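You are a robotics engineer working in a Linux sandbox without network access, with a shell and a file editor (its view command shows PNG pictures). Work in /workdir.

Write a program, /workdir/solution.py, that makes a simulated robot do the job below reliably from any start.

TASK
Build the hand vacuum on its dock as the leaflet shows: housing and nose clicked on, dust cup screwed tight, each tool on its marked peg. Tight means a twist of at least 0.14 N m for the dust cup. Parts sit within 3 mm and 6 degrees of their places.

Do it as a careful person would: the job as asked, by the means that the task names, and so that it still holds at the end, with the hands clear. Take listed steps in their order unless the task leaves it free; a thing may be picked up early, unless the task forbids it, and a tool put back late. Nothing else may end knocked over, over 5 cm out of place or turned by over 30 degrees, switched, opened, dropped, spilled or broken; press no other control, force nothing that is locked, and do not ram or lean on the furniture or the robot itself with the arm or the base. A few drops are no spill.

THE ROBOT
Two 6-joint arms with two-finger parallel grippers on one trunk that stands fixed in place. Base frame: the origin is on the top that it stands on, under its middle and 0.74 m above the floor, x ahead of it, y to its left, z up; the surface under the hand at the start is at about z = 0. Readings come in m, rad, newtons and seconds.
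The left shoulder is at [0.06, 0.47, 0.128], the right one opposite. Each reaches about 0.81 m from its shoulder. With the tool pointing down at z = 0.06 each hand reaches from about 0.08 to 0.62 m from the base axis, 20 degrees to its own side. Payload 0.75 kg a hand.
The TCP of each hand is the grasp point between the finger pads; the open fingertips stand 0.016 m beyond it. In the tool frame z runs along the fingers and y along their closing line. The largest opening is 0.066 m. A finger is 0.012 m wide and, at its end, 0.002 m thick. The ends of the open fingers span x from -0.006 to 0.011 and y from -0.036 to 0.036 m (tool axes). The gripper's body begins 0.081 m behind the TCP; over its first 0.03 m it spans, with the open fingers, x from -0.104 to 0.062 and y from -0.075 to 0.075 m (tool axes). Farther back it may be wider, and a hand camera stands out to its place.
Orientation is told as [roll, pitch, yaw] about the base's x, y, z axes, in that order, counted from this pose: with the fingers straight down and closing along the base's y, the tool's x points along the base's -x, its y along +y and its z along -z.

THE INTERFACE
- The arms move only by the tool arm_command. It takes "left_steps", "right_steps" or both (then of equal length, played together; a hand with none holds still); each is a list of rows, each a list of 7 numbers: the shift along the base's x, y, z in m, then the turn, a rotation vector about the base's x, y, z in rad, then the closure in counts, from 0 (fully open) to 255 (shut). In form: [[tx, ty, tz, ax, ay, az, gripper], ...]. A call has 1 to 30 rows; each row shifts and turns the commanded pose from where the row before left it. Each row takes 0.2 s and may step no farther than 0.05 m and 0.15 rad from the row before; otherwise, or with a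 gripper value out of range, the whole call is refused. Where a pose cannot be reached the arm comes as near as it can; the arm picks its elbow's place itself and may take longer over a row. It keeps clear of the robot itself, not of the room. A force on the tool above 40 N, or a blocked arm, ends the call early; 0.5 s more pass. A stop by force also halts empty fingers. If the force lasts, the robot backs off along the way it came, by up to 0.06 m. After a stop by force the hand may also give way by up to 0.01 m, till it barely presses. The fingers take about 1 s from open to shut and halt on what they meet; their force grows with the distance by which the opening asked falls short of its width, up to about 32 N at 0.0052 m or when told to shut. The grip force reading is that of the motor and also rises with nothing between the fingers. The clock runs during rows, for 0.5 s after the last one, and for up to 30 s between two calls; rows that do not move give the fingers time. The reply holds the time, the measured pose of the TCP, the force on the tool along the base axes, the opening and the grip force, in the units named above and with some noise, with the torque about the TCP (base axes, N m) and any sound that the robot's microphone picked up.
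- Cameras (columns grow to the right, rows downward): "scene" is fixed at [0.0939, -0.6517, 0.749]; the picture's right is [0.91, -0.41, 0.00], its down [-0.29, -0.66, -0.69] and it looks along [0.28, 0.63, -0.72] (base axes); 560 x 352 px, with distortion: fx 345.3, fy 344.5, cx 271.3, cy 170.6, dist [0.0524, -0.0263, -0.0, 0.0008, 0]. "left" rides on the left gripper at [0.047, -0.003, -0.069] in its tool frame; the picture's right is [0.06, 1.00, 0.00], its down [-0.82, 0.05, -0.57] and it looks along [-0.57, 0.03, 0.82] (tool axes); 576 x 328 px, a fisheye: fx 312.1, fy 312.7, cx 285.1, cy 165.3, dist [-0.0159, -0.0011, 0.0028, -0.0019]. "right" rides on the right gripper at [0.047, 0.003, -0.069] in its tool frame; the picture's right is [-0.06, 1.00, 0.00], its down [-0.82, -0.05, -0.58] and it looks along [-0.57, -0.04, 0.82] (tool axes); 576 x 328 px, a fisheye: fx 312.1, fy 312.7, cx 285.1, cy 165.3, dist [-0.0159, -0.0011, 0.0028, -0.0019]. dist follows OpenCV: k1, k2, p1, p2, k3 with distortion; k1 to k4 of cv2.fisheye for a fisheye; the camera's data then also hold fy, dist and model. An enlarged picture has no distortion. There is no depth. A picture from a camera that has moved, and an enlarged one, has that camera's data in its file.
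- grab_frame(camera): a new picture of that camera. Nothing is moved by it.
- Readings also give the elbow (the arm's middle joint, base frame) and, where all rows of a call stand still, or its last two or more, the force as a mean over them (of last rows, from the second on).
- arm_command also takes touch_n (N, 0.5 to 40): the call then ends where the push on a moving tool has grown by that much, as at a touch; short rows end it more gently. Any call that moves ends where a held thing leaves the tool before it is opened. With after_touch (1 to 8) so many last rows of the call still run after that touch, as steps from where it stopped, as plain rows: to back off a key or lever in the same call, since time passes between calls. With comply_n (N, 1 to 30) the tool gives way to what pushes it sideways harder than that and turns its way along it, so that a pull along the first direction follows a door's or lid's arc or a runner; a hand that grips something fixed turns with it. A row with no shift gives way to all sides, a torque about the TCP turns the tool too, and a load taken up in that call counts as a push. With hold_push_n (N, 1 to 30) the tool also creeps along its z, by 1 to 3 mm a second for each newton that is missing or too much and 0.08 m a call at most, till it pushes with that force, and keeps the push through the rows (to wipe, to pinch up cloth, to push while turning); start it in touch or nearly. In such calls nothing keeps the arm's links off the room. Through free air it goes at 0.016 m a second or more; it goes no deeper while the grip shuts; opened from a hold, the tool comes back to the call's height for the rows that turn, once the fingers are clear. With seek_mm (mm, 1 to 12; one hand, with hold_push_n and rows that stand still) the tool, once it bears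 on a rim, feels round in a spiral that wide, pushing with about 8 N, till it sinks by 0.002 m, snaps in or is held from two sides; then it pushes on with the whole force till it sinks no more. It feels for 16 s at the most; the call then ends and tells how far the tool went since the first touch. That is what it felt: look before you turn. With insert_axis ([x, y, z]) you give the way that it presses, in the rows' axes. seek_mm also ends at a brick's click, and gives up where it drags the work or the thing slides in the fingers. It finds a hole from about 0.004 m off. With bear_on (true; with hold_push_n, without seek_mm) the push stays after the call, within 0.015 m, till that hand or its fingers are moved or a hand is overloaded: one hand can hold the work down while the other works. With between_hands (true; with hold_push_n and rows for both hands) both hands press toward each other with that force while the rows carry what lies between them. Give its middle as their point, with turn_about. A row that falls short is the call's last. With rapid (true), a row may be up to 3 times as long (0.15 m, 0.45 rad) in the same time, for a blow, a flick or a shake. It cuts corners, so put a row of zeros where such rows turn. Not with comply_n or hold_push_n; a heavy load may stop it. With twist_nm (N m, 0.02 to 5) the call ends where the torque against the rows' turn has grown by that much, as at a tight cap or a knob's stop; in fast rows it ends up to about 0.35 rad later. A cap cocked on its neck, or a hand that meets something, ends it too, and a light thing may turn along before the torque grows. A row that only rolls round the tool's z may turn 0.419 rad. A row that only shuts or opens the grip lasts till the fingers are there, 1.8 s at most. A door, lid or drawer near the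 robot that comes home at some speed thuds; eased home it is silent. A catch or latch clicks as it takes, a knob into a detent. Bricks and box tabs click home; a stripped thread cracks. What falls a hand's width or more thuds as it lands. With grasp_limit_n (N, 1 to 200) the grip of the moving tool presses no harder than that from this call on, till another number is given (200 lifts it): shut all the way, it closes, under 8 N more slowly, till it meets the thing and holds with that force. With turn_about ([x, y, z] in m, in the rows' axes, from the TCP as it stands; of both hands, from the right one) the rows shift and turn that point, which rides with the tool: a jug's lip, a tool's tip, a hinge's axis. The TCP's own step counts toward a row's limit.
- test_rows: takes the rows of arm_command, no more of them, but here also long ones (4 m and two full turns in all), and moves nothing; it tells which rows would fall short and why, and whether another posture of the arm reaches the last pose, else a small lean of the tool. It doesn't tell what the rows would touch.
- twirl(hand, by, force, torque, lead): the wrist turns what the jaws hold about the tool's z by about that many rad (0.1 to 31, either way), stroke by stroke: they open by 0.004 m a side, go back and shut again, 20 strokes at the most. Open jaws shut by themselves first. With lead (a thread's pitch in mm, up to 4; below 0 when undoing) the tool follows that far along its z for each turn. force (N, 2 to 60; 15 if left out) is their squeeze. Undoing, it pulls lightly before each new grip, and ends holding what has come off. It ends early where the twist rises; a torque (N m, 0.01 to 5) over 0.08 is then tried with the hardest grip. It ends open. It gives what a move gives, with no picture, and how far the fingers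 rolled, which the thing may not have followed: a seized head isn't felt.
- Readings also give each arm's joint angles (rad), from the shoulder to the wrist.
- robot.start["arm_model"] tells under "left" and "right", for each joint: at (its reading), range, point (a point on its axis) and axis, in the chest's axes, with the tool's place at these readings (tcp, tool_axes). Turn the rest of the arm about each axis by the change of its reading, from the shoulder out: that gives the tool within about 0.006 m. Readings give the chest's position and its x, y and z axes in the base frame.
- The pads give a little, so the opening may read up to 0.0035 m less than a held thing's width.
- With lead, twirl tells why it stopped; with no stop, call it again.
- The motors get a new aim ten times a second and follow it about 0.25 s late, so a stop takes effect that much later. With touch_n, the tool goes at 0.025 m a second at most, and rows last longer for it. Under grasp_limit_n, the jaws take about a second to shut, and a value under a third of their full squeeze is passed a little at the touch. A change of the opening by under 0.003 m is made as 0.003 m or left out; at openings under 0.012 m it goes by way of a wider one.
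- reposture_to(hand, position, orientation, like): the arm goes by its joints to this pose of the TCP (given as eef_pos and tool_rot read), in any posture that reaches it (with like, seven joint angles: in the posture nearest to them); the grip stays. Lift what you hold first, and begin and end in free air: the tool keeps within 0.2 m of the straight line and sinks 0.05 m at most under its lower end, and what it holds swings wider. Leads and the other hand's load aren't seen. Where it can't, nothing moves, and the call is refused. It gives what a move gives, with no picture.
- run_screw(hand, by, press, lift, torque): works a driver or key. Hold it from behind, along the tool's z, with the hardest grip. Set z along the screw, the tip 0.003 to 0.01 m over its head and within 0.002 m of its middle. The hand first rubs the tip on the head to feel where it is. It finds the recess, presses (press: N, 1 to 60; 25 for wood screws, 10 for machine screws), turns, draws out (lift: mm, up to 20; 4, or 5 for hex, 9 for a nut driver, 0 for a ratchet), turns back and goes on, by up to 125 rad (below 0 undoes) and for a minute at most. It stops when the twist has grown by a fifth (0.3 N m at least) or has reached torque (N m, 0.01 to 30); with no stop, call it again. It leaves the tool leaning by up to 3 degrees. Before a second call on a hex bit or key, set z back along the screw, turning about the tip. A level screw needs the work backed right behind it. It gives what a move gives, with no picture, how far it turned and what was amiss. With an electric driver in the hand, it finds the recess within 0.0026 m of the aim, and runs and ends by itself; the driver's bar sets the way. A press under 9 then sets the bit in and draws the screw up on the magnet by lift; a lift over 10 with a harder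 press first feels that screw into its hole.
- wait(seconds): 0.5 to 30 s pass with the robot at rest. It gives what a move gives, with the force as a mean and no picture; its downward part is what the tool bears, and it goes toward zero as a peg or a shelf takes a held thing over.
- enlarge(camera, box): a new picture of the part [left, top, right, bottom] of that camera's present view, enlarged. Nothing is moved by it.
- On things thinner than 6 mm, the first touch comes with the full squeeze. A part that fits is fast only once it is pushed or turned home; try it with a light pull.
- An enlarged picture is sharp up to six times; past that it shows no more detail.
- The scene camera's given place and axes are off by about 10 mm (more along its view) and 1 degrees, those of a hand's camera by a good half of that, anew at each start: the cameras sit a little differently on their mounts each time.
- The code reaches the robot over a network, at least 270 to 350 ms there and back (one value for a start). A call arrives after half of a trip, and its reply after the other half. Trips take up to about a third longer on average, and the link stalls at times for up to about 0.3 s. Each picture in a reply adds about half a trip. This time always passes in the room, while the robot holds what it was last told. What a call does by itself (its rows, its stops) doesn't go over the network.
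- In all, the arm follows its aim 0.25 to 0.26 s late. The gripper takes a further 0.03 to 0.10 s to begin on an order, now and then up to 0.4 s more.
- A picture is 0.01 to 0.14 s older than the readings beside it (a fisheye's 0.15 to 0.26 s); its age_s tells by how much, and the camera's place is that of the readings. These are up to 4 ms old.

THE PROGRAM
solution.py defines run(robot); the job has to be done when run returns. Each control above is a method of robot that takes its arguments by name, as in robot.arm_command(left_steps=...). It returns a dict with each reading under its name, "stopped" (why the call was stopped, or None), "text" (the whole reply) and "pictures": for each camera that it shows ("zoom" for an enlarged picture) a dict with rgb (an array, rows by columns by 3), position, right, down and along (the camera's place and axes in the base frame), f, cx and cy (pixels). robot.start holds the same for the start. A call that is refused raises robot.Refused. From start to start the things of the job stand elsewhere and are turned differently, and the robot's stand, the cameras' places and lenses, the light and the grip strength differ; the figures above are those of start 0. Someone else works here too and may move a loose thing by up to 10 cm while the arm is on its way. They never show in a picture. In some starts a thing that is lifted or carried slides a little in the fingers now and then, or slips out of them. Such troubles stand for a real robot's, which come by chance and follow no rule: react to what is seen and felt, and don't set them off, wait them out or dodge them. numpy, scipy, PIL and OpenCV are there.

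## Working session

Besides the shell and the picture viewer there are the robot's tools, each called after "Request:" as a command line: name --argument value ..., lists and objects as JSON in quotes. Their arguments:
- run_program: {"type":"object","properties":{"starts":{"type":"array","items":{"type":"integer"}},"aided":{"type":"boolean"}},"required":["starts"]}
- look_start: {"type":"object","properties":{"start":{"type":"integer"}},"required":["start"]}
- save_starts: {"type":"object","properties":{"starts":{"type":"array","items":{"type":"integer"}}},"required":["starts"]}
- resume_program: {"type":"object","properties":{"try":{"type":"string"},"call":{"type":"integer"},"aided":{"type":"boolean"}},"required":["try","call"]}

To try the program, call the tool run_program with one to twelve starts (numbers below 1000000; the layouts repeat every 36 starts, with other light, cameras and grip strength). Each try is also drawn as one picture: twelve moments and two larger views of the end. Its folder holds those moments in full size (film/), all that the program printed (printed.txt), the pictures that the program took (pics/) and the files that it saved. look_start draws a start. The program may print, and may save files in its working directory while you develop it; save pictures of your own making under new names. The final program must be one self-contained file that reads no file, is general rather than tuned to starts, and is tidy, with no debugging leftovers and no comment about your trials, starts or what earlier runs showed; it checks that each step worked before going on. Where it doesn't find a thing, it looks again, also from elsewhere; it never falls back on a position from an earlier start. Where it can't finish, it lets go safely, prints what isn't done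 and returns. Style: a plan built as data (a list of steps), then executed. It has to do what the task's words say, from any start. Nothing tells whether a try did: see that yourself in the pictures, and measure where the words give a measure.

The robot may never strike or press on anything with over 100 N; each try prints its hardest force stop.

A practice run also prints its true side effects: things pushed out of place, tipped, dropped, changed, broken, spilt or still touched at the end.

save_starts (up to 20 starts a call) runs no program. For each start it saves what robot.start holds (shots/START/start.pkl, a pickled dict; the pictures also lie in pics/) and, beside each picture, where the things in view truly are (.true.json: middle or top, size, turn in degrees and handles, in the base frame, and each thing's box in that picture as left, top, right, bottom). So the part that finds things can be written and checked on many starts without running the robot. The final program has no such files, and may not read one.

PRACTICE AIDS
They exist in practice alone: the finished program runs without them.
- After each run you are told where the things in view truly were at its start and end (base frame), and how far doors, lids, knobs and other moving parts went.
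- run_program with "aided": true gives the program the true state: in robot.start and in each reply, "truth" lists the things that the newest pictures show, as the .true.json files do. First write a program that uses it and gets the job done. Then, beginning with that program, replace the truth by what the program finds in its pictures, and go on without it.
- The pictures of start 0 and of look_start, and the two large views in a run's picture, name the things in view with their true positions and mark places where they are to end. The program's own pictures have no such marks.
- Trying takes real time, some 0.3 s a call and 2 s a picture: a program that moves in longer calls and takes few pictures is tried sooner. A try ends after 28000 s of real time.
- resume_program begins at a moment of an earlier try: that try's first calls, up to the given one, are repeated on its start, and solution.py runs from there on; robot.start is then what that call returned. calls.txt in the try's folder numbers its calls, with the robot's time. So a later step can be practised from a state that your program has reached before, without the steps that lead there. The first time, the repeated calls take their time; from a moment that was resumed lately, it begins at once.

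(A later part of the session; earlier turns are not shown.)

```bash
cd /workdir; cat src/k_job.py
```

```text
# ---------------------------------------------------------------- the job

@dataclass(eq=False)
class Step:
    """A method of the job, and what it works on. Lengths are in millimetres."""
    action: str
    part: str = ''
    base: str = ''
    place: tuple = (0, 0, 0)  # of the part's foot, in the frame of the base
    depth: float = 0  # how far over its place the part first meets the assembly
    rest: float = 0  # how far over its place it may come to rest before it is clicked or screwed home
    drop: float = 0  # how far over its place the fingers must let it go

    def __str__(self):
        return ACTIONS[self.action].format(**vars(self))


ACTIONS = {'survey': 'find the dock and the parts', 'put': 'put the {part} on the {base}',
           'click': 'click the {part} home', 'screw': 'screw the {part} tight', 'review': 'look over the work'}
PLAN = [
    Step('survey'),
    Step('put', 'battery handle', 'dock', SOCKET_AT / MM, depth=18),
    Step('put', 'fan motor', 'battery handle', (0, 0, 58), depth=12),
    Step('put', 'motor housing', 'battery handle', (0, 0, 58), depth=38, rest=2),
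    Step('click', 'motor housing'),
    Step('put', 'foam filter', 'motor housing', (0, 0, 48), depth=34, drop=12),
    Step('put', 'pleated filter', 'motor housing', (0, 0, 70), depth=12),
    Step('put', 'mesh shroud', 'motor housing', (0, 0, 59.5), depth=47),
    Step('put', 'dust cup', 'motor housing', (0, 0, 48), depth=63, rest=11),
    Step('screw', 'dust cup'),
    Step('put', 'nose cone', 'dust cup', (0, 0, 75), depth=12, rest=2),
    Step('click', 'nose cone'),
    Step('put', 'slot nozzle', 'dock', PEGS_AT[0] / MM, depth=18),
    Step('put', 'dusting brush', 'dock', PEGS_AT[1] / MM, depth=18),
    Step('put', 'wide nozzle', 'dock', PEGS_AT[2] / MM, depth=18),
    Step('review'),
]
PUTTING = {step.part: step for step in PLAN if step.action == 'put'}
TOWER = list(PUTTING)[:8]  # the parts of the vacuum itself, from the bottom up
MOST_SETBACKS = 16
HEADROOM, HOVER = 22 * MM, 11 * MM  # heights over the assembly at which a part arrives and is lined up


class Job:
    """Carries out the plan. A step that fails raises Trouble, and is begun again after a look round."""

    def __init__(self, robot):
        self.cell = Cell(robot)
        self.eyes = Eyes(self.cell)
        self.hands = Hands(self.cell, self.eyes)
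        self.things, self.done = self.cell.things, set()

    @property
    def left(self):
        return [step for step in PLAN if step not in self.done]

    @property
    def built(self):
        return [name for name, step in PUTTING.items() if step in self.done]

    @property
    def loose(self):
        return [name for name in PUTTING if name not in self.built]

    def is_fast(self, name):
        return any(step.part == name and step.action != 'put' for step in self.done)

    def carry_out(self):
        shaken = False
        while self.left and self.cell.setbacks < MOST_SETBACKS:
            try:
                if shaken:
                    self.recover()
                step, shaken = self.left[0], False
                log('=====', step); dev.checkpoint(self, step)  #DEV
                getattr(self, step.action)(step)
                self.done.add(step)
                print('Done:', step)
            except Trouble as trouble:
                print('Setback:', trouble)
                log('##### TROUBLE', trouble); dev.trouble()  #DEV
                self.cell.setbacks, shaken = self.cell.setbacks + 1, True
            if self.cell.heard.rfind('pop') > self.cell.heard.rfind('snap'):
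                print('A click has come undone.')
                self.done, self.cell.heard = {step for step in self.done if step.action != 'click'}, ''

    def recover(self):
        for arm in self.cell.arms:
            self.hands.free(arm)
        if self.done:
            self.check_assembly()

    def clear_hands(self):
        for move, arm in itertools.product((self.hands.free, self.cell.park), self.cell.arms):
            with suppress(Trouble):
                move(arm)

    # ------------------------------------------------------------ the assembly as it is seen

    def seat(self, step):
        base = level(self.things['dock'].pose) if step.base == 'dock' else self.seat(PUTTING[step.base])
        return base @ pose(np.array(step.place) * MM)

    def measure(self, step, own, side):
        """How far two pictures show the part from its seat. The assembly is taken to be where it is seen."""
        part, dock, seat = self.things[step.part], self.things['dock'], self.seat(step)
        names = TOWER[:TOWER.index(step.part)] if step.base != 'dock' else []
        members = [(PARTS[name], invert(seat) @ self.seat(PUTTING[name])) for name in names]
        base = Thing(step.base, Group(members or [(DOCK, invert(seat) @ dock.pose)]), seat)
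        self.eyes.compare(own, side, part, base, self.eyes.others(step.part, *names or ['dock']))
        entry = 0.5 * step.depth * MM * UP
        move = np.r_[gap(base.pose, seat, entry)[:3], 0, 0, 0 if names else wrap(yaw(base.pose) - yaw(seat))]
        for name in {'dock', *self.built} & set(self.things) - {step.part}:
            self.things[name].pose = nudged(self.things[name].pose, move, seat[:3, 3])
        error = gap(part.pose, self.seat(step))[:3]
        log('   error', (error * 1e3).round(1), 'lean', round(lean(part.pose) / DEG, 1), 'yaw', round(wrap(yaw(part.pose) - yaw(self.seat(step)), np.pi) / DEG, 1))  #DEV
        return error

    def watch(self, arm, step, point, half):
        """Brings the other hand's camera to look at the joint from the side."""
        along, things = unit(arm.pose[:3, 1] * (1, 1, 0)), [self.things[step.part], self.things[step.base]]
        return self.eyes.sight(arm.other, point, half, NEAR, FLAT, things=things,
                               liking=lambda rays: 2 * abs(rays[:, 2] + 0.45) + 0.5 * abs(abs(rays @ along) - 0.7))

    def sits(self, step, own, side, unsure=2):
        """Whether two pictures show the part in its place, where it may be so many mm higher or lower than thought."""
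        part, rest = self.things[step.part], 0 if self.is_fast(step.part) else step.rest
        locate(own, part, spread(1.5, unsure, 1.5, 1.5), self.eyes.others())
        error, seat = self.measure(step, own, side), self.seat(step)
        twist = 0 if part.shape.round else abs(wrap(yaw(part.pose) - yaw(seat), np.pi))
        if norm(error[:2]) > 4 * MM or not -4 < error[2] / MM < rest + 4 or max(lean(part.pose), twist) > 4.5 * DEG:
            return False
        part.pose = shifted(seat, UP * np.clip(error[2], 0, rest * MM))
        return True

    def stands(self, step):
        """Whether a part is in its place, after two looks if need be. Raises Unseen if it is not even near."""
        seen = None
        for distances, height in ((NEAR[1:], 0), (NEAR[2:], step.depth / 3)):
            part = Thing(step.part, PARTS[step.part], shifted(self.seat(step), UP * height * MM))
            self.things[step.part] = part
            views = self.eyes.two_sights(carry(part.pose, part.shape.middle / 2), 0.075, distances, FLAT[1:], things=[part])
            with suppress(Unseen):
                if self.sits(step, *views, unsure=2 + 0.7 * height):
                    return True
                seen = part
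        del self.things[step.part]
        if not seen:
            raise Unseen(f'the {step.part} is not on the {step.base}')
        self.things[step.part] = seen
        return False

    def check_assembly(self):
        """Finds the dock again, and looks from the top down which parts are in their places."""
        self.eyes.find_dock(self.built)
        covered = False
        for name, step in reversed(PUTTING.items()):
            part, seat = self.things.get(name), self.seat(step)
            if part and norm((part.centre - seat[:3, 3])[:2]) > 25 * MM:
                continue
            if covered and name in TOWER:
                self.things.setdefault(name, Thing(name, PARTS[name], seat))
                self.done.add(step)
                continue
            self.done.discard(step)
            with suppress(Unseen):
                if self.stands(step) or self.is_fast(name):
                    self.done.add(step)
                covered = name in TOWER
            if step not in self.done: log('##### NOT IN PLACE', name, covered)  #DEV

    # ------------------------------------------------------------ the actions

    def survey(self, step):
        sure = self.eyes.survey()
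        for name in PARTS:
            if name not in sure:
                with suppress(Trouble):
                    self.eyes.find(name, self.loose)

    def review(self, step):
        self.check_assembly()
        if self.left != [step]:
            raise Trouble('the work has come apart')

    def put(self, step):
        seat = shifted(self.seat(step), UP * step.drop * MM)
        rise = (step.depth - step.drop) * MM + HEADROOM
        for _ in range(4):
            part = self.eyes.find(step.part, self.loose)
            move = plan_move(self.cell, part, seat, rise)
            log('plan', round(move.cost, 2), move.arm.name, 'tilt', round(np.arccos(-move.grip.pose[2, 2]) / DEG), 'direct' if move.place is None else move.place[:3, 3])  #DEV
            self.done, self.cell.heard = {other for other in self.done if other.part != step.part}, ''
            self.hands.take(move.arm, part, move.grip)
            if move.place is None:
                return self.put_on(move.arm, step, self.hands.carry_over(move.arm, spun(seat, part.shape), rise))
            self.hands.set_down(move.arm, [move.place])
        raise Trouble(f'no grip on the {step.part} suits its place')

    def put_on(self, arm, step, place):
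        """Lines the held part up by sight, lowers it into its place and lets it go."""
        part = arm.load
        point, half = self.seat(step)[:3, 3] + UP * (0.7 * step.depth + 8) * MM, (45 + 0.6 * step.depth) * MM
        tool, entry = place @ arm.grasp, (step.depth - step.drop) * MM
        claimed = inverse(arm.side, np.array([tool, backed(tool, RUN_UP), shifted(tool, UP * entry)]))
        arm.claimed = claimed[reachable(claimed)]
        arm.slide(shifted(tool, (entry + HOVER) * UP), 0.05)
        side = self.watch(arm, step, point, half)
        for attempt in range(6):
            place = self.line_up(arm, step, place, entry, side, point, half)
            dither = about(2, 2.4 * attempt) @ (0.6 * MM * np.sqrt(attempt), 0, 0)
            short = self.hands.sink(arm, shifted(place, dither), entry, 0 if step.drop else 3 * MM)
            log('  short', round(short * 1e3, 1), self.cell.heard)  #DEV
            if short < (step.rest + 6) * MM:
                break
            entry = min(short, entry)
            arm.slide(shifted(place, (entry + HOVER) * UP) @ arm.grasp, 0.04)
            side = arm.other.picture(point, half)
        else:
            raise Trouble(f'the {step.part} does not go into its place')
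        self.hands.let_go(arm)
        part.pose = shifted(part.pose, -UP * (short + step.drop * MM - np.clip(short, 0, step.rest * MM)))
        self.inspect(arm, step, 2 + step.rest / 4)

    def line_up(self, arm, step, place, entry, side, point, half):
        """Brings the held part over its seat, a stride above its entry. Returns the place as now seen."""
        for attempt in range(3):
            error = self.measure(step, self.eyes.look_in_hand(arm), side)
            arm.grasp = invert(arm.load.pose) @ arm.pose
            seats = spun(shifted(self.seat(step), UP * step.drop * MM), arm.load.shape)
            place = min(seats, key=lambda T: abs(wrap(yaw(T) - yaw(place))))
            twist = abs(wrap(yaw(arm.load.pose) - yaw(place))) * (not arm.load.shape.round)
            low = gap(arm.load.pose, place)[2] < entry + HOVER / 2
            if attempt == 2 or norm(error[:2]) < 4 * MM and max(lean(arm.load.pose), twist) < 3.5 * DEG and not low:
                break
            arm.ease(shifted(place, (entry + HOVER) * UP) @ arm.grasp, invert(arm.grasp)[:3, 3], hold=2)
            side = arm.other.picture(point, half)
        if self.cell.clearance(arm, arm.line(place @ arm.grasp)[-1:], cargo=NOTHING, alone=True) < 0:
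            raise Trouble(f'the {step.part} has slid too far in the fingers')
        return place

    def inspect(self, arm, step, unsure):
        """Looks with both hands at a part that the one has just let go."""
        part = self.things[step.part]
        point = carry(part.pose, part.shape.middle / 2)
        if not self.sits(step, arm.picture(part.centre, 0.07), arm.other.picture(point, 0.075), unsure):
            raise Trouble(f'the {step.part} does not sit in its place')

    def click(self, step):
        """Presses with the fingertips on the assembly's topmost ledge, ever harder, till it snaps."""
        if 'snap' in self.cell.heard:
            return
        top = copy(self.things[[name for name in self.built if name in LEDGES][-1]])
        kinds = pressing_grips(top.name)
        arm, grip = easiest_grip(self.cell, self.cell.arms, top, kinds, 0.3 * kinds.tilts)
        self.hands.reach_for(arm, top, grip)
        self.hands.shut(arm, top)
        goal = arm.pose
        for push in (8, 13, 18, 22, 26, 30, 33):
            arm.slide(shifted(goal, UP * (arm.pose[2, 3] - goal[2, 3])), hold=2, push=push)
            log('    press', push, 'off', (gap(arm.pose, goal) * np.repeat([1e3, 1 / DEG], 3)).round(1), arm.wrench.round(2), self.cell.heard)  #DEV
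            if 'snap' in self.cell.heard or arm.pose[2, 3] < goal[2, 3] - 10 * MM:
                break
        arm.relax()
        self.hands.let_go(arm)
        if 'snap' not in self.cell.heard:
            raise Trouble(f'the {step.part} does not click')
        self.things[step.part].pose = self.seat(PUTTING[step.part])

    def screw(self, step):
        """Turns the part clockwise, stroke by stroke, while the other hand holds its base."""
        putting = PUTTING[step.part]
        part, base = copy(self.things[step.part]), copy(self.things[putting.base])
        arm, kinds = self.cell.nearer_arm(part.centre), grips(base.name)
        flat = np.where((kinds.tilts > 55 * DEG) & (kinds.tilts < 95 * DEG), 1 - np.sin(kinds.tilts), np.inf)
        holder, hold = easiest_grip(self.cell, [arm.other], base, kinds, flat)
        self.hands.reach_for(holder, base, hold)
        self.hands.shut(holder, base)
        grip, angle = plan_stroke(self.cell, arm, part)
        self.hands.reach_for(arm, part, grip)
        tight = self.hands.tighten(arm, part, angle)
        self.hands.let_go(arm)
        self.hands.let_go(holder)
        if not tight:
            raise Trouble(f'the {step.part} does not get tight')
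        self.things[step.part].pose = self.seat(putting)
        self.inspect(arm, putting, 2)
        if gap(self.things[step.part].pose, self.seat(putting))[2] > 3 * MM:
            raise Trouble(f'the {step.part} has jammed short of its place')
        self.things[step.part].pose = self.seat(putting)


def run(robot):
    job = Job(robot)
    dev.resume(job, globals())  #DEV
    try:
        job.carry_out()
    finally:
        dev.ending()  #DEV
        job.clear_hands()
        for step in job.left:
            print('Not done:', step)
```

```bash
cd /workdir; cat src/j_hands.py src/h_grips.py
```

```text
# ---------------------------------------------------------------- taking and leaving

STRIDE = 10 * MM  # shorter steps get lost in the joints' friction
BEARING = 5  # N by which the load on the tool grows where a part is set on something
TIGHT = 0.26  # N m of twist as the wrists read it, which is up to 0.08 too much


class Hands:
    """Takes parts, carries them and lets them go."""

    def __init__(self, cell, eyes):
        self.cell, self.eyes = cell, eyes

    def reach_for(self, arm, thing, grip):
        """Brings the open fingers round a thing, after a last look at it from close by."""
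        self.cell.travel(arm, inverse(arm.side, backed(thing.pose @ grip.pose, RUN_UP)))
        arm.jaws(grip.opening)
        before = thing.pose  #DEV
        view, others = arm.picture(thing.centre, 0.06), self.eyes.others()
        score = locate(view, thing, spread(1.5, 1, 1.5, 1.5), others, scales=(1, 1, 2))
        log('reach', thing.name, arm.name, 'score', round(score, 2), 'share', round(certainty(view, thing), 2), (gap(thing.pose, before, thing.shape.middle) * np.repeat([1e3, 1 / DEG], 3)).round(1))  #DEV
        keep('take ' + thing.name, view, [thing], others)  #DEV
        if score < MET:
            raise Trouble(f'the {thing.name} is no longer where it was')
        arm.grip = grip
        arm.slide(backed(thing.pose @ grip.pose, 25 * MM), 0.1, hold=0)
        arm.slide(thing.pose @ grip.pose, 0.05, touch_n=15)
        arm.settle(thing.pose @ grip.pose, within=(1.2, 1.5, 2), rounds=2)

    @staticmethod
    def shut(arm, thing):
        arm.jaws(0, SOFT.get(thing.name, 200))
        log('  shut', arm.opening, 'for', arm.grip.width, arm.cell.state[arm.name + '_grasp_force'])  #DEV
        if abs(arm.opening - arm.grip.width) > 7 * MM:
            raise Trouble(f'the fingers missed the {thing.name}')

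    def take(self, arm, thing, grip):
        self.reach_for(arm, thing, grip)
        self.shut(arm, thing)
        arm.load, arm.grasp = thing, grip.pose
        self.lift(arm)
        self.eyes.look_in_hand(arm)

    def lift(self, arm, least=LIFT):
        """Raises what the hand holds straight up till it is clear of all round it."""
        goals = shifted(arm.pose, np.outer(np.arange(least, 0.13, 0.01), UP))
        q = inverse(arm.side, goals)
        if reachable(q).any():
            room = self.cell.clearance(arm, q[reachable(q)], alone=True)
            arm.slide(goals[reachable(q)][np.argmax(np.minimum(room, 10 * MM))], 0.06)

    def let_go(self, arm):
        """Opens the fingers and draws them back, or up if there is more room."""
        if arm.load:
            arm.load.shape = PARTS[arm.load.name]
        arm.load, arm.claimed = None, arm.claimed[:0]
        arm.jaws(max(arm.grip.opening, arm.opening + 8 * MM))
        arm.grip = None
        goals = [backed(arm.pose, RUN_UP), backed(arm.pose, 0.6 * RUN_UP), shifted(arm.pose, RUN_UP * UP)]
        routes = [route for route in map(arm.line, goals) if reachable(route).all()]
        if routes:
            arm.follow(max(routes, key=lambda route: min(self.cell.clearance(arm, route[-1:])[0], 2 * MM)), 0.08, hold=1)

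    def carry_over(self, arm, places, rise, bothers=0):
        """Brings the held part to some height over that one of the places which suits the arm best."""
        tools = places @ arm.grasp
        costs = hardship(self.cell, arm, arm.load, tools, np.full(len(tools), arm.grip.opening), rise) + bothers
        costs += 0.1 * np.nan_to_num(norm((inverse(arm.side, tools) - arm.joints) * LEVERS))
        log('  over', costs.min().round(2))  #DEV
        for k in np.argsort(costs)[:min(4, np.isfinite(costs).sum())]:
            with suppress(NoWay):
                self.cell.travel(arm, inverse(arm.side, shifted(tools[k], rise * UP)))
                return places[k]
        raise NoWay(f'the {arm.load.name} cannot be set down with this grip')

    @staticmethod
    def sink(arm, place, entry, beyond):
        """Lowers the held part to its entry, then in strides till it bears. Returns its height over the place."""
        goal, foot, free = place @ arm.grasp, invert(arm.grasp)[:3, 3], arm.wrench[2]
        first = entry + 1.5 * MM
        for stop in np.linspace(first, -beyond, int((first + beyond) / STRIDE + 0.7) + 1):
            arm.ease(shifted(goal, stop * UP), foot, hold=2)
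            log('    sink', round(stop * 1e3, 1), 'off', (gap(arm.load.pose, place) * np.repeat([1e3, 1 / DEG], 3)).round(1), arm.wrench.round(2))  #DEV
            if arm.wrench[2] - free > BEARING and gap(arm.load.pose, place)[2] > stop + 1.5 * MM:
                break
        height = gap(arm.load.pose, place)[2]
        arm.relax()
        return height

    def tighten(self, arm, thing, angle):
        """Turns a thing in strokes of this angle, in steps that shorten as the twist grows. Tells if it got tight."""
        turns = about(2, -np.arange(0, angle + DEG, 5 * DEG))
        arc, twist = inverse(arm.side, level(thing.pose) @ pose(axes=turns) @ arm.grip.pose), 0
        for _ in range(int(20 / angle)):
            self.shut(arm, thing)
            rest = arc[1:]
            while len(rest) and twist < TIGHT:
                piece, rest = np.split(rest, [3 if twist < 0.12 else 1])
                arm.follow(piece, 0.16, hold=0, push=4)
                twist = (arm.wrench[5] - arm.other.wrench[5]) / 2
                log('    turn', len(rest), round(twist, 2), 'off', (gap(arm.pose @ invert(arm.grip.pose), thing.pose) * np.repeat([1e3, 1 / DEG], 3)).round(1), arm.wrench.round(2), arm.other.wrench.round(2), self.cell.heard)  #DEV
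            arm.relax()
            if twist >= TIGHT:
                return True
            arm.jaws(arm.grip.opening)
            arm.follow(arc[::-1], 0.2)
        return False

    def set_down(self, arm, places, bothers=0):
        """Stands or lays the held part on one of the places, turned about its axis as suits the arm."""
        turned = np.concatenate([spun(place, arm.load.shape) for place in places])
        place = self.carry_over(arm, turned, LIFT, np.repeat(bothers, len(turned) // len(places)) if np.ndim(bothers) else 0)
        arm.slide(shifted(place, 15 * MM * UP) @ arm.grasp, 0.06)
        with suppress(Unseen):
            self.eyes.look_in_hand(arm)
        self.sink(arm, place, 3 * MM, 6 * MM)
        self.let_go(arm)

    def put_aside(self, arm):
        """Sets the held part down at a free spot, as it is held if it can neither stand nor lie."""
        part = arm.load
        bothers, places = zip(*((bother, down.pose) for bother, down in resting_places(self.cell, part)))
        try:
            self.set_down(arm, places, bothers)
        except NoWay:
            spots = free_spots(self.cell, part)
            axes = about(2, np.arange(12) * np.pi / 6) @ part.pose[:3, :3]
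            self.set_down(arm, [resting(part.name, own, spot, self.cell.floors).pose for spot in spots for own in axes])

    def free(self, arm):
        """Leaves the hand empty and away from what it has touched."""
        if arm.load:
            self.cell.call('wait', seconds=1.5)
            if arm.opening > 0.4 * arm.grip.width:
                self.lift(arm, least=10 * MM)
                with suppress(Unseen):
                    self.eyes.look_in_hand(arm)
                return self.put_aside(arm)
            arm.load.pose = resting(arm.load.name, arm.load.pose[:3, :3], arm.load.centre, self.cell.floors).pose
        if arm.grip:
            self.let_go(arm)


# ---------------------------------------------------------------- choosing grips

# Where a part may be held: at what height, how wide it is there, how far toward the
# fingertips its axis lies, and for the flat nozzles from what side (degrees).
BANDS = {
    'battery handle': [(30, 50, 3), (44, 50, 3)],
    'fan motor': [(35.5, 41, 8), (15, 36, 7)],
    'motor housing': [(22, 50, 3), (34, 50, 3)],
    'foam filter': [(16, 37, 8)],
    'pleated filter': [(27, 29, 7)],
    'mesh shroud': [(26, 43, 4), (38, 43, 4)],
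    'dust cup': [(36, 50, 3), (50, 50, 3), (62, 50, 3)],
    'nose cone': [(33, 19, 9)],
    'slot nozzle': [(18, 26, 8), (32, 25.5, 6), (52, 24, 5, 0), (46, 21, 6, 90)],
    'dusting brush': [(18, 26, 8), (36, 34, 6)],
    'wide nozzle': [(18, 26, 8), (36, 23, 6, 90), (57, 56.4, 5, 0)],
}
LEDGES = {'motor housing': (48, 44), 'dust cup': (75, 24), 'nose cone': (22, 19)}  # height, and the width above it
RUN_UP = 50 * MM  # straight way of the fingers to a grip and away from it
LIFT = 40 * MM
Grips = namedtuple('Grips', 'poses widths openings tilts')
Grip = namedtuple('Grip', 'pose width opening')


def backed(tools, distance):
    return shifted(tools, -distance * tools[..., :3, 2])


def spun(place, shape):
    """The poses that the shape's symmetry makes alike."""
    return place @ pose(axes=about(2, np.arange(0, 360, 10 if shape.round else 180) * DEG))


@cache
def grips(name):
    """Kinds of grip on a part. Each has several tool poses, which its symmetry makes alike."""
    shape, kinds = PARTS[name], []
    alike = np.arange(0, 360, 15 if shape.round else 180)
    for height, width, depth, *side in BANDS[name]:
        sides = side or np.arange(0, alike[1], 15)
        for tilt, heading in grid(np.arange(-165, 181, 15), sides):
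            axes = pointing((heading + alike) * DEG, tilt * DEG)
            tools = pose((height * UP - axes @ (3, 0, depth)) * MM, axes)
            way = backed(tools[:1], np.linspace(0, RUN_UP, 9)[:, None])
            palm = shape.distance(carry(tools[0], PALM_BALLS[:, :3])) - PALM_BALLS[:, 3]
            shut = shape.distance(carry(tools[0], finger_points(width * MM)))
            openings = [opening for opening in np.minimum(np.arange(12, 30, 4) + width, 66) * MM
                        if shape.distance(carry(way, finger_points(opening))).min() > 4.4 * MM]
            if palm.min() > 4 * MM and shut.min() > -1.2 * MM and openings:
                kinds.append((tools, width * MM, openings[0], tilt * DEG))
    return Grips(*map(np.array, zip(*kinds)))


def pressing_grips(name):
    """Kinds of grip that have the lowest corner of each fingertip just over the part's ledge."""
    height, width = LEDGES[name]
    tilts = np.array([15, 25, 35, 45, 55]) * DEG
    axes = np.array([pointing(np.arange(24) * np.pi / 12, tilt) for tilt in tilts])
    tools = pose(((height + 2.5) * UP - axes @ (8, 0, 15.5)) * MM, axes)
    return Grips(tools, np.full(len(tilts), width * MM), np.full(len(tilts), (width + 16) * MM), tilts)


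def grip_of(kinds, kind, alike):
    return Grip(kinds.poses[kind, alike], kinds.widths[kind], kinds.openings[kind])


def strain(q):
    """How near a posture is to a stretched elbow, a straight wrist or a joint's stop."""
    stops = np.minimum(q - LOWEST, HIGHEST - q)
    return (np.maximum(1 - stops / (0.3, 0.3, 0.75, 0.3, 0.35, 0.9), 0) ** 2) @ (1, 1, 1.5, 1, 1, 1)


def hardship(cell, arm, thing, tools, openings, rise):
    """What it costs to hold the thing with each of the tool poses, to lift it and to let it go."""
    stations = np.stack([tools, backed(tools, RUN_UP / 2), backed(tools, RUN_UP),
                         shifted(tools, UP * rise / 2), shifted(tools, UP * rise)], 1)
    q = inverse(arm.side, stations)
    good = reachable(q).all(1) & (abs(q - q[:, :1]).max((1, 2)) < 0.9)
    costs = cell.whim(len(tools))
    for k in range(5 if rise else 3):
        if good.any():
            room = cell.clearance(arm, q[good, k], openings[good], NOTHING, [thing.name], not arm.other.grips)
            costs[good] += np.maximum(1 - room / (12 * MM), 0) ** 2 * (1.5 if k == 0 else 0.6)
            good[good] = room > 1.5 * MM
    slant = abs(tools[:, 2, 1])
    return np.where(good, costs + strain(q).max(1) + 2 * slant ** 2, np.inf)


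def grip_costs(cell, arm, thing, kinds, rise=LIFT, among=None):
    """The cost of each kind of grip and each of its poses on the thing."""
    costs = np.full(kinds.poses.shape[:2], np.inf)
    among = np.ones(len(costs), bool) if among is None else among
    tools = thing.pose @ kinds.poses[among].reshape(-1, 4, 4)
    openings = np.repeat(kinds.openings[among], costs.shape[1])
    costs[among] = hardship(cell, arm, thing, tools, openings, rise).reshape(-1, costs.shape[1])
    return costs


def easiest_grip(cell, arms, thing, kinds, liking):
    """The arm and the grip that cost least on a thing which stays where it is."""
    costs = np.array([grip_costs(cell, arm, thing, kinds, 0, np.isfinite(liking)) + liking[:, None] for arm in arms])
    if not np.isfinite(costs.min()):
        raise NoWay(f'no grip on the {thing.name}')
    k, kind, alike = np.unravel_index(costs.argmin(), costs.shape)
    log('  grip', thing.name, arms[k].name, round(kinds.tilts[kind] / DEG), costs.min().round(2))  #DEV
    return arms[k], grip_of(kinds, kind, alike)


def free_spots(cell, thing, count=6):
    """Level spots, well apart, with much room round them."""
    board, others = cell.things['board'], cell.obstacles([thing.name, 'board'])
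    spots = grid(np.arange(0.2, 0.5, 0.02), np.arange(-0.4, 0.41, 0.02), [0.025])
    spots = spots[ground(spots[:, None] + level_grid(0.04, 0.04, 0.04), [board]).all(1)]
    room = np.min([other.shape.distance(local(other.pose, spots)) for other in others], 0)
    worth, chosen = np.minimum(room, 0.075) - 0.06 * norm(spots - thing.centre), []
    worth[room < thing.shape.radius + 8 * MM] = -np.inf
    while len(chosen) < count and np.isfinite(worth).any():
        chosen.append(spots[np.argmax(worth)])
        worth[norm(spots - chosen[-1]) < 0.11] = -np.inf
    return chosen


def resting_places(cell, thing):
    """Free places where the part may stand, then those where it may lie, each with its bother."""
    standing = [about(2, spin) for spin in np.arange(1 if thing.shape.round else 4) * np.pi / 4]
    lying = [about(2, k * np.pi / 3) @ about(1, LYING[thing.name] * DEG) for k in range(6)]
    for bother, ways in ((1.5, standing), (4, lying)):
        for spot, axes in itertools.product(free_spots(cell, thing), ways):
            yield bother, resting(thing.name, axes, spot, [cell.things['board']])


Move = namedtuple('Move', 'cost arm grip place')  # no place: straight into the assembly


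def plan_move(cell, thing, seat, rise):
    """The next grip on a part, and where to set it down first if no grip suits its seat as well."""
    kinds = grips(thing.name)
    upright = abs(kinds.tilts) < 95 * DEG
    liking = 0.6 * ((abs(kinds.tilts) - 35 * DEG) / (50 * DEG)) ** 2 + 0.3 * (kinds.tilts < 0)
    now = {arm: grip_costs(cell, arm, thing, kinds) for arm in cell.arms}
    last = {arm: grip_costs(cell, arm, thing.at(seat), kinds, rise, upright).min(1) + liking for arm in cell.arms}

    def cheapest(there, place=None, more=0):
        totals = {arm: now[arm].min(1) + there[arm] for arm in cell.arms}
        arm = min(totals, key=lambda arm: totals[arm].min())
        kind = totals[arm].argmin()
        return Move(totals[arm][kind] + more, arm, grip_of(kinds, kind, now[arm][kind].argmin()), place)

    best = cheapest(last)
    for bother, down in resting_places(cell, thing):
        if best.cost < bother + 0.7:
            break
        there = {arm: grip_costs(cell, arm, down, kinds, among=np.isfinite(now[arm].min(1)) | np.isfinite(last[arm])).min(1)
                 for arm in cell.arms}
        onward = min(min((there[arm] + last[arm]).min() for arm in cell.arms), 20 + 10 * norm(down.centre - seat[:3, 3]))
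        best = min(best, cheapest(there, down.pose, bother + onward), key=lambda move: move.cost)
    if not np.isfinite(best.cost):
        raise NoWay(f'no grip on the {thing.name}')
    return best


def plan_stroke(cell, arm, thing):
    """The grip that turns an upright part farthest clockwise with ease, and the angle of that turn."""
    kinds = grips(thing.name)
    low = kinds.poses[:, 0, 2, 3] < 0.65 * thing.shape.height
    costs = grip_costs(cell, arm, thing, kinds, 0, low & (kinds.tilts > -1e-3) & (kinds.tilts < 70 * DEG))
    q = inverse(arm.side, thing.pose @ kinds.poses)
    worst, strokes = costs, []
    for count in range(1, 9):
        jump = abs(np.roll(q, count, 1) - np.roll(q, count - 1, 1)).max(2)
        worst = np.where(jump < 0.6, np.maximum(worst, np.roll(costs, count, 1)), np.inf)
        totals = worst + 4 / count + 0.5 * kinds.tilts[:, None]
        strokes.append((totals.min(), count, *np.unravel_index(totals.argmin(), totals.shape)))
    cost, count, kind, alike = min(strokes)
    if not np.isfinite(cost):
        raise NoWay(f'no way to turn the {thing.name}')
    log('  stroke', arm.name, 'tilt', round(kinds.tilts[kind] / DEG), 'by', count * 15, 'cost', cost.round(2), q[kind, alike], q[kind, alike - count])  #DEV
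    return grip_of(kinds, kind, alike), count * 15 * DEG
```

```bash
cd /workdir; cat src/e_cell.py src/i_eyes.py
```

```text
# ---------------------------------------------------------------- the room and ways through it

ARM_FOOT = Turned([(0, 0), (120, 0), (120, 35), (102, 80), (92, 170), (0, 170)])
UNKNOWN = [Hull(grid((50, 800), (-350, 350), (0, 120))), Hull(grid((180, 800), (-650, 650), (0, 120))),
           Hull(grid((490, 800), (-330, 330), (0, 120)).tolist()
                + grid((570, 800), (-330, 330), (290,)).tolist())]
FAR, CRUISING = 0.03, 0.095  # room that is plenty; height that clears whatever stands on the board


class Cell:
    """Both arms and all that is known to stand round them."""

    def __init__(self, robot):
        self.robot, self.state, self.heard = robot, robot.start, ''
        self.arms = [Arm(self, name) for name in ('left', 'right')]
        self.things = {k: Thing('unknown', shape, pose()) for k, shape in enumerate(UNKNOWN)}
        self.feet = [Thing('foot', ARM_FOOT, pose((x, y, 0)))
                     for x, y in ((0.06, 0.47), (0.06, -0.47), (-0.05, 0))]
        self.setbacks = 0

    def call(self, control, **arguments):
        try:
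            reply = getattr(self.robot, control)(**arguments)
        except self.robot.Refused as refusal:
            dev.n += 1; log('  !! refused', control, refusal)  #DEV
            raise NoWay(f'{control} was refused: {refusal}') from refusal
        self.state = reply if 'left_joint angles' in reply else self.state
        self.heard += str(reply.get('heard') or '')
        dev.call(self, control, arguments, reply)  #DEV
        for arm in self.arms:
            if arm.load:
                arm.load.pose = arm.pose @ invert(arm.grasp)
        return reply

    def whim(self, shape):
        """Random costs, so that a try after a setback goes another way."""
        return 0.25 * min(self.setbacks, 4) * RANDOM.random(shape)

    @property
    def floors(self):
        """What a loose part may rest on. Only one that has fallen can lie on the dock."""
        return [self.things[name] for name in ('board', 'dock')[:1 + bool(self.setbacks)]]

    def nearer_arm(self, point):
        return min(self.arms, key=lambda arm: norm(point - shoulder(arm.side)))

    def obstacles(self, but=()):
        carried = [arm.load for arm in self.arms]
        return [thing for thing in (*self.things.values(), *self.feet)
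                if thing.name not in but and thing not in carried]

    def rooms(self, arm, q, opening=None, cargo=None, but=(), alone=False):
        """Distances of the arm and its cargo from the table, itself, the other arm and each thing."""
        opening = arm.opening if opening is None else opening
        centres, radii = arm.balls(q, opening, arm.cargo if cargo is None else cargo)
        palm, limbs = centres[:, -10 - len(PALM_BALLS):-13, None], centres[:, None, -10:]
        rooms = [(centres[:, :-3, 2] - radii[:-3]).min(1),
                 (norm(palm - limbs).min(2) - PALM_BALLS[:-3, 3]).min(1) - 0.04]
        if not alone:
            postures = np.vstack([arm.other.joints, arm.other.claimed])
            others, sizes = arm.other.balls(postures, arm.other.opening, arm.other.cargo)
            others, sizes = np.vstack(others), np.tile(sizes, len(postures))
            near = norm(centres - others.mean(0)) < norm(others - others.mean(0)).max() + 0.12
            room = np.ones(near.shape)
            room[near] = (cdist(centres[near], others) - np.maximum(sizes, 0.008)).min(1, initial=1)
            rooms.append((room - radii).min(1) - 0.005)
        centres, radii = centres[:, :-3], radii[:-3]
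        low, high = centres.min(1), centres.max(1)
        for thing in self.obstacles(but):
            corners = carry(thing.pose, thing.shape.corners)
            near = ((low < corners.max(0) + 0.07) & (high > corners.min(0) - 0.07)).all(1)
            rooms.append(np.full(len(q), FAR))
            if near.any():
                rooms[-1][near] = (thing.shape.distance(local(thing.pose, centres[near])) - radii).min(1)
        return np.transpose(rooms)

    def clearance(self, arm, q, *details, **more):
        return np.minimum(self.rooms(arm, q, *details, **more).min(1), FAR)

    @staticmethod
    def ways(arm, goal):
        """Postures, and ways through them from the arm's own (0) to the goal (1), the shortest first."""
        nodes, exits, middles = [arm.joints, goal], [[0], [1]], [[]]
        for end, own in zip(nodes[:2], exits):
            T = forward(arm.side, end)
            inward = unit((shoulder(arm.side) - T[:3, 3]) * (1, 1, 0))
            for up, back, home in grid((0, 0.05, 0.11, 0.18), (0, 0.07), (0, 0.09))[1:]:
                q = inverse(arm.side, shifted(T, up * UP - back * T[:3, 2] + home * inward))
                if reachable(q):
                    own.append(len(nodes))
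                    nodes.append(q)
        for waist, lift in grid(np.linspace(arm.joints[0], goal[0], 3), (-0.9, -0.4)):
            middles.append([len(nodes)])
            nodes.append(np.r_[waist, lift, 1.1 - lift, (arm.joints[3:] + goal[3:]) / 2])
        lengths = cdist(nodes * LEVERS, nodes * LEVERS)
        ways = [list(dict.fromkeys([0, a, *middle, b, 1]))
                for a, middle, b in itertools.product(exits[0], middles, exits[1])]
        ways.sort(key=lambda way: lengths[way[:-1], way[1:]].sum() + 0.02 * len(way))
        return np.array(nodes), lengths, ways

    def route(self, arm, goal, margin, height):
        """A short way of straight legs in joint space that keeps this margin and height, or None.

        Near its two ends it need only win room from what they are close to.
        """
        nodes, lengths, ways = self.ways(arm, goal)
        tips, at_ends = forward(arm.side, nodes[:2])[:, :3, 3], self.rooms(arm, nodes[:2])
        if at_ends[1].min() < 0:
            return None
        margins, slopes = np.full((2, at_ends.shape[1]), [[margin], [8 * margin]])
        margins[0], slopes[0] = height, 8 * height
        clear = {}

        def is_clear(leg):
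            if leg not in clear:
                q = np.linspace(*nodes[list(leg)], int(lengths[leg] / 0.014) + 2)
                away = np.maximum(cdist(forward(arm.side, q)[:, :3, 3], tips) - 0.01, 0)
                wanted = (at_ends - 1.5 * MM + slopes * away[..., None]).min(1)
                clear[leg] = (self.rooms(arm, q) >= np.minimum(margins, wanted)).all()
            return clear[leg]

        for way in ways:
            legs = sorted(zip(way, way[1:]), key=lambda leg: (leg not in clear, lengths[leg]))
            if all(map(is_clear, legs)):
                return nodes[way[1:]]
            if len(clear) > 150:
                break
        return None

    def drive(self, arm, goal):
        """Goes to a posture by a free way, and checks that the arm has got there."""
        for _ in range(3):
            self.steady(arm)
            ways = (self.route(arm, goal, *room) for room in ((0.018, CRUISING), (0.012, 0.03), (0.006, 0.01)))
            way = next((way for way in ways if way is not None), None)
            if way is None:
                log('  no way', arm.name, arm.joints, goal, (self.rooms(arm, np.array([arm.joints, goal])) * 1e3).round(0))  #DEV
                raise NoWay(f'no free way for the {arm.name} arm')
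            arm.follow(way, 0.16 if arm.load else 0.22, hold=1)
            miss = gap(forward(arm.side, goal), arm.pose)
            if norm(miss[:3]) < 14 * MM and norm(miss[3:]) < 3 * DEG and abs(arm.joints - goal).max() < 0.3:
                return self.steady(arm)
            log('  !! missed', arm.name, goal, arm.joints - goal, miss)  #DEV
            arm.reset_aim()
        raise Trouble(f'the {arm.name} arm does not get where it is sent')

    def steady(self, arm):
        """Sets an aim right that a stop has shifted, if the arm has room for that."""
        if not arm.aim_known and self.clearance(arm, arm.joints[None]) > 12 * MM:
            log('  !! reset', arm.name)  #DEV
            arm.reset_aim()

    def travel(self, arm, goal):
        """Drives to a posture, with the other arm out of the way unless that holds something."""
        if not arm.other.grips:
            self.park(arm.other)
        self.drive(arm, goal)

    def park(self, arm):
        goal = inverse(arm.side, pose((0.27, 0.42 * arm.side, 0.3), pointing(-0.3 * arm.side, 0.2)))
        if abs(arm.joints - goal).max() > 0.1:
            self.drive(arm, goal)

    def viewpoints(self, arm, point, distances, elevations, rolls=(0,)):
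        """Free postures whose camera looks at the point, as joints and (heading, elevation, distance)."""
        ahead = np.arctan2(*(point - shoulder(arm.side))[1::-1])
        choices = grid(ahead + np.arange(-5, 6) * 0.3, elevations, distances, rolls)
        heading, elevation, distance, roll = choices.T
        sight = pointing(heading, np.pi / 2 - elevation)
        axes = sight @ about(2, roll) @ about(1, 25 * DEG)
        eyes = point - distance[:, None] * sight[..., 2]
        q = inverse(arm.side, pose(eyes - axes @ arm.mount[:3, 3], axes))
        free = reachable(q)
        if free.any():
            free[free] = self.clearance(arm, q[free], alone=not arm.other.grips) > 0.022
        if not free.any():
            raise NoWay(f'the {arm.name} camera gets no view')
        return q[free], choices[free]


# ---------------------------------------------------------------- looking

SWEEP = [(0.47, 0.33), (0.33, 0.45), (0.2, 0.33), (0.36, 0.2), (0.18, 0.1), (0.34, 0.0)]
STEEP, FLAT = np.arange(0.6, 1.5, 0.12), np.arange(0.3, 1.0, 0.15)  # elevations of a camera
NEAR, HIGH = (0.19, 0.23, 0.28, 0.34), (0.42, 0.46, 0.38, 0.34, 0.3)  # its distances, the best first


class Eyes:
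    """Keeps what the cell knows of the things up to date."""

    def __init__(self, cell):
        self.cell, self.things = cell, cell.things

    def others(self, *but):
        """The things that may hide another."""
        return self.cell.obstacles(['board', 'unknown', *but])

    def sight(self, arm, point, half, distances, elevations, liking, things=()):
        """A picture of the point from where little hides the things. `liking` prices each line of sight."""
        q, choices = self.cell.viewpoints(arm, point, distances, elevations)
        eyes = (forward(arm.side, q) @ arm.mount)[:, :3, 3]
        costs = (liking(unit(point - eyes)) + 5 * abs(choices[:, 2] - distances[0]) + 0.4 * strain(q)
                 + 0.3 * norm((q - arm.joints) * LEVERS) + self.cell.whim(len(q)))
        order = np.argsort(costs)[:20]
        if things:
            spots = np.vstack([carry(thing.pose, thing.shape.corners) for thing in things])
            spots = spots[norm(spots - point) < half]
            blockers = self.others(*(thing.name for thing in things)) + [arm.other.outline()] * arm.other.grips
            costs[order] += [3 * hidden(spots, eye, blockers).mean() for eye in eyes[order]]
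        for k in sorted(order, key=costs.__getitem__)[:5]:
            with suppress(NoWay):
                self.cell.travel(arm, q[k])
                return arm.picture(point, half)
        raise NoWay(f'the {arm.name} camera gets no view')

    def two_sights(self, point, half, distances, elevations, liking=lambda rays: 0, things=()):
        """Pictures of the point from two different sides."""
        arm = self.cell.nearer_arm(point)
        first = self.sight(arm, point, half, distances, elevations, liking, things)

        def elsewhere(rays):
            return liking(rays) + 5 * np.maximum(rays @ unit(point - first.eye) - 0.65, 0)

        return [first, self.sight(arm, point, half, distances, elevations, elsewhere, things)]

    def sweep(self, arm, elevation=1.25):
        """Pictures of the arm's half of the table."""
        views = []
        for x, y in SWEEP:
            point = np.array([x, y * arm.side, 0.02])
            ahead = pointing(np.arctan2(*(point - shoulder(arm.side))[1::-1]), np.pi / 2 - elevation)[:, 2]
            with suppress(NoWay):
                views.append(self.sight(arm, point, None, HIGH, STEEP, lambda rays: 1.5 * norm(rays - ahead)))
                keep('raw', views[-1])  #DEV
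        return views

    def survey(self):
        """Calibrates the arms, and finds the board, the leaflet, the dock and the parts."""
        cell, views, dock = self.cell, [], None
        for arm in cell.arms:
            arm.reset_aim()
            cell.park(arm)
        calibration = Calibration(cell)
        for arm in cell.arms:
            views += self.sweep(arm, 1.25 - 0.15 * (cell.setbacks % 3))
            if not dock:
                view, dock = find_dock(views[::-1])
                calibration.add(view, dock, dock.pose)
            calibration.look_round(arm, dock)
        cell.park(cell.arms[-1])
        for view in views:
            view.recalibrate()
        board = find_upright(views, 'board', BOARD, (0.33, 0, 0), 0.06, 0.14)
        leaflet = find_upright(views, 'leaflet', LEAFLET, board.pose[:3, 3] + (0.28, 0, 0), 0.06, 0.14)
        self.things.clear()
        self.things.update(board=board, dock=dock, leaflet=leaflet)
        guesses = find_parts(views, list(PARTS), self.others(), [board])
        self.things.update({guess.thing.name: guess.thing for guess in guesses})
        log('found', [(g.thing.name[:4], round(float(g.share), 2)) for g in guesses]); dev.check(self.things)  #DEV
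        return [guess.thing.name for guess in guesses if guess.share > 0.4]

    def close_up(self, name, loose):
        """Finds out from two sides exactly how a part lies. Tells whether it is there at all."""
        thing, known, floors = self.things[name], self.others(name), self.cell.floors
        spot, axis = np.r_[thing.centre[:2], TABLE[0, 2]], thing.pose[:3, 2]
        try:
            views = self.two_sights(thing.centre, 0.075, NEAR, STEEP, things=[thing],
                                    liking=lambda rays: abs(rays[:, 2] + 0.8) + 0.8 * abs(abs(rays @ axis) - 0.65))
        finally:
            del self.things[name]
        guesses = [refine(views, thing, flat=False), *explain(views, spot, [name], known, floors)]
        if ranked(guesses)[0].share < 0.45:
            guesses += explain(views, spot, [other for other in loose if other != name], known, floors)
        log('look', name, [(g.thing.name[:4], int(g.evidence), round(float(g.share), 2), int(lean(g.thing.pose) / DEG)) for g in ranked(guesses)[:6]])  #DEV
        thing, _, share = ranked(guesses)[0]
        scores = fit(views, [thing], [spread(2, 2, 3, 5)], known, reaches=(8, 6, 4, 3, 2, 1.5))
        for view in views: keep('look ' + name, view, [thing], known)  #DEV
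        log('  fit', scores.round(2), thing.centre, round(lean(thing.pose) / DEG, 1))  #DEV
        if share > (0.3 if thing.name == name else 0.5) and scores.min() > MET:
            if thing.name == 'foam filter' and lean(thing.pose) > 120 * DEG:
                thing.pose = thing.pose @ pose(2 * thing.shape.middle, about(0, np.pi))
            self.things[thing.name] = thing
        return name in self.things

    def find(self, name, loose):
        """Finds a loose part exactly: where it was, else round there, else anywhere on the table."""
        last, wrong = self.things.get(name), []
        if last and self.close_up(name, loose):
            return self.things[name]
        for elevation in [None] * bool(last) + [1.25, 0.9]:
            if elevation:
                views = [view for arm in self.cell.arms for view in self.sweep(arm, elevation)]
            else:
                views = self.two_sights(np.r_[last.centre[:2], 0.02], 0.22, HIGH[2:], STEEP[3:])
                for view in views: keep('round', view)  #DEV
            for _ in range(2):
                found = find_parts(views, [name], self.others() + wrong, self.cell.floors)
                log('search', name, elevation, [(g.thing.centre, g.share) for g in found])  #DEV
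                if not found:
                    break
                self.things[name] = found[0].thing
                wrong.append(found[0].thing)
                if self.close_up(name, loose):
                    return self.things[name]
        raise Trouble(f'the {name} is nowhere to be seen')

    def find_dock(self, built):
        """Finds the dock anew, and takes what is built on it to have gone along."""
        dock, others = self.things['dock'], self.others('dock')
        for distances in (HIGH[3:], HIGH):
            views = self.two_sights(dock.centre, 0.55 * distances[0], distances, STEEP[2:])
            seen = dock.at(dock.pose)
            if locate(views[1], seen, spread(3, 1.5, 0.5, 1.5), others) < WELL_MET:
                _, seen = find_dock(views)
                others = self.others('dock', *built)
            seen.pose = pose((*seen.pose[:2, 3], dock.pose[2, 3]), about(2, yaw(seen.pose)))
            search(views, seen, spread(3, 1.5, 0.3, 1.5), others)
            scores = fit(views, [seen], [spread(3, 1.5, 0.3, 1.5)], others)
            log('dock again', scores.round(2), (gap(seen.pose, dock.pose) * np.repeat([1e3, 1 / DEG], 3)).round(1))  #DEV
            for view in views: keep('dock again', view, [seen], others)  #DEV
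            if scores.min() > MET:
                shift = level(seen.pose) @ invert(dock.pose)
                for name in ('dock', *built):
                    self.things[name].pose = shift @ self.things[name].pose
                return
        raise Trouble('the dock is not to be seen')

    def look_in_hand(self, arm):
        """Measures how the part sits in the fingers."""
        part, view = arm.load, arm.picture()
        if part.name in SOFT:
            share = np.clip((arm.opening + MM) / arm.grip.width, 0.7, 1)
            part.shape = Squashed(PARTS[part.name], arm.grasp[:3, 1], share)
        score = locate(view, part, spread(2.5, 2.5, 4, 2), self.others())
        log('  in hand', round(score, 2), 'moved', (gap(invert(arm.pose) @ part.pose, invert(arm.grasp), part.shape.middle) * np.repeat([1e3, 1 / DEG], 3)).round(1), 'width', arm.opening)  #DEV
        keep('hand ' + part.name, view, [part], self.others())  #DEV
        if score < MET:
            raise Unseen(f'the {part.name} is not in the fingers as it was taken')
        arm.grasp = invert(part.pose) @ arm.pose
        return view

    def compare(self, own, side, part, base, others):
        """Fits a part and its base to two pictures. The first has the say on where the part is."""
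        seen, unsure, priors = part.at(part.pose), spread(2, 1.5, 0.5, 0.7), [part.pose, base.pose]
        locate(side, seen, unsure, [base, *others], scales=(1, 1.5, 3))
        side.pose = shifted(side.pose, part.centre - seen.centre)
        for scale in (1, 1.5, 3):
            part.pose, base.pose = priors
            search([own, side], base, scale * unsure, [part, *others])
            scores = fit([own, side], [part, base], [spread(1, 1, 1.5, 1.5), scale * unsure], others, priors=priors)
            log('  compare', scores.round(2).tolist(), 'base moved', ((base.pose - priors[1])[:3, 3] * 1e3).round(1), 'lean', round(lean(base.pose) / DEG, 1))  #DEV
            if scores[:, 1].min() > MET:
                break
        keep('own ' + part.name, own, [part, base], others); keep('side ' + part.name, side, [part, base], others)  #DEV
        if scores[:, 1].min() < MET:
            raise Unseen(f'the {part.name} or its place is not where it should be seen')
```

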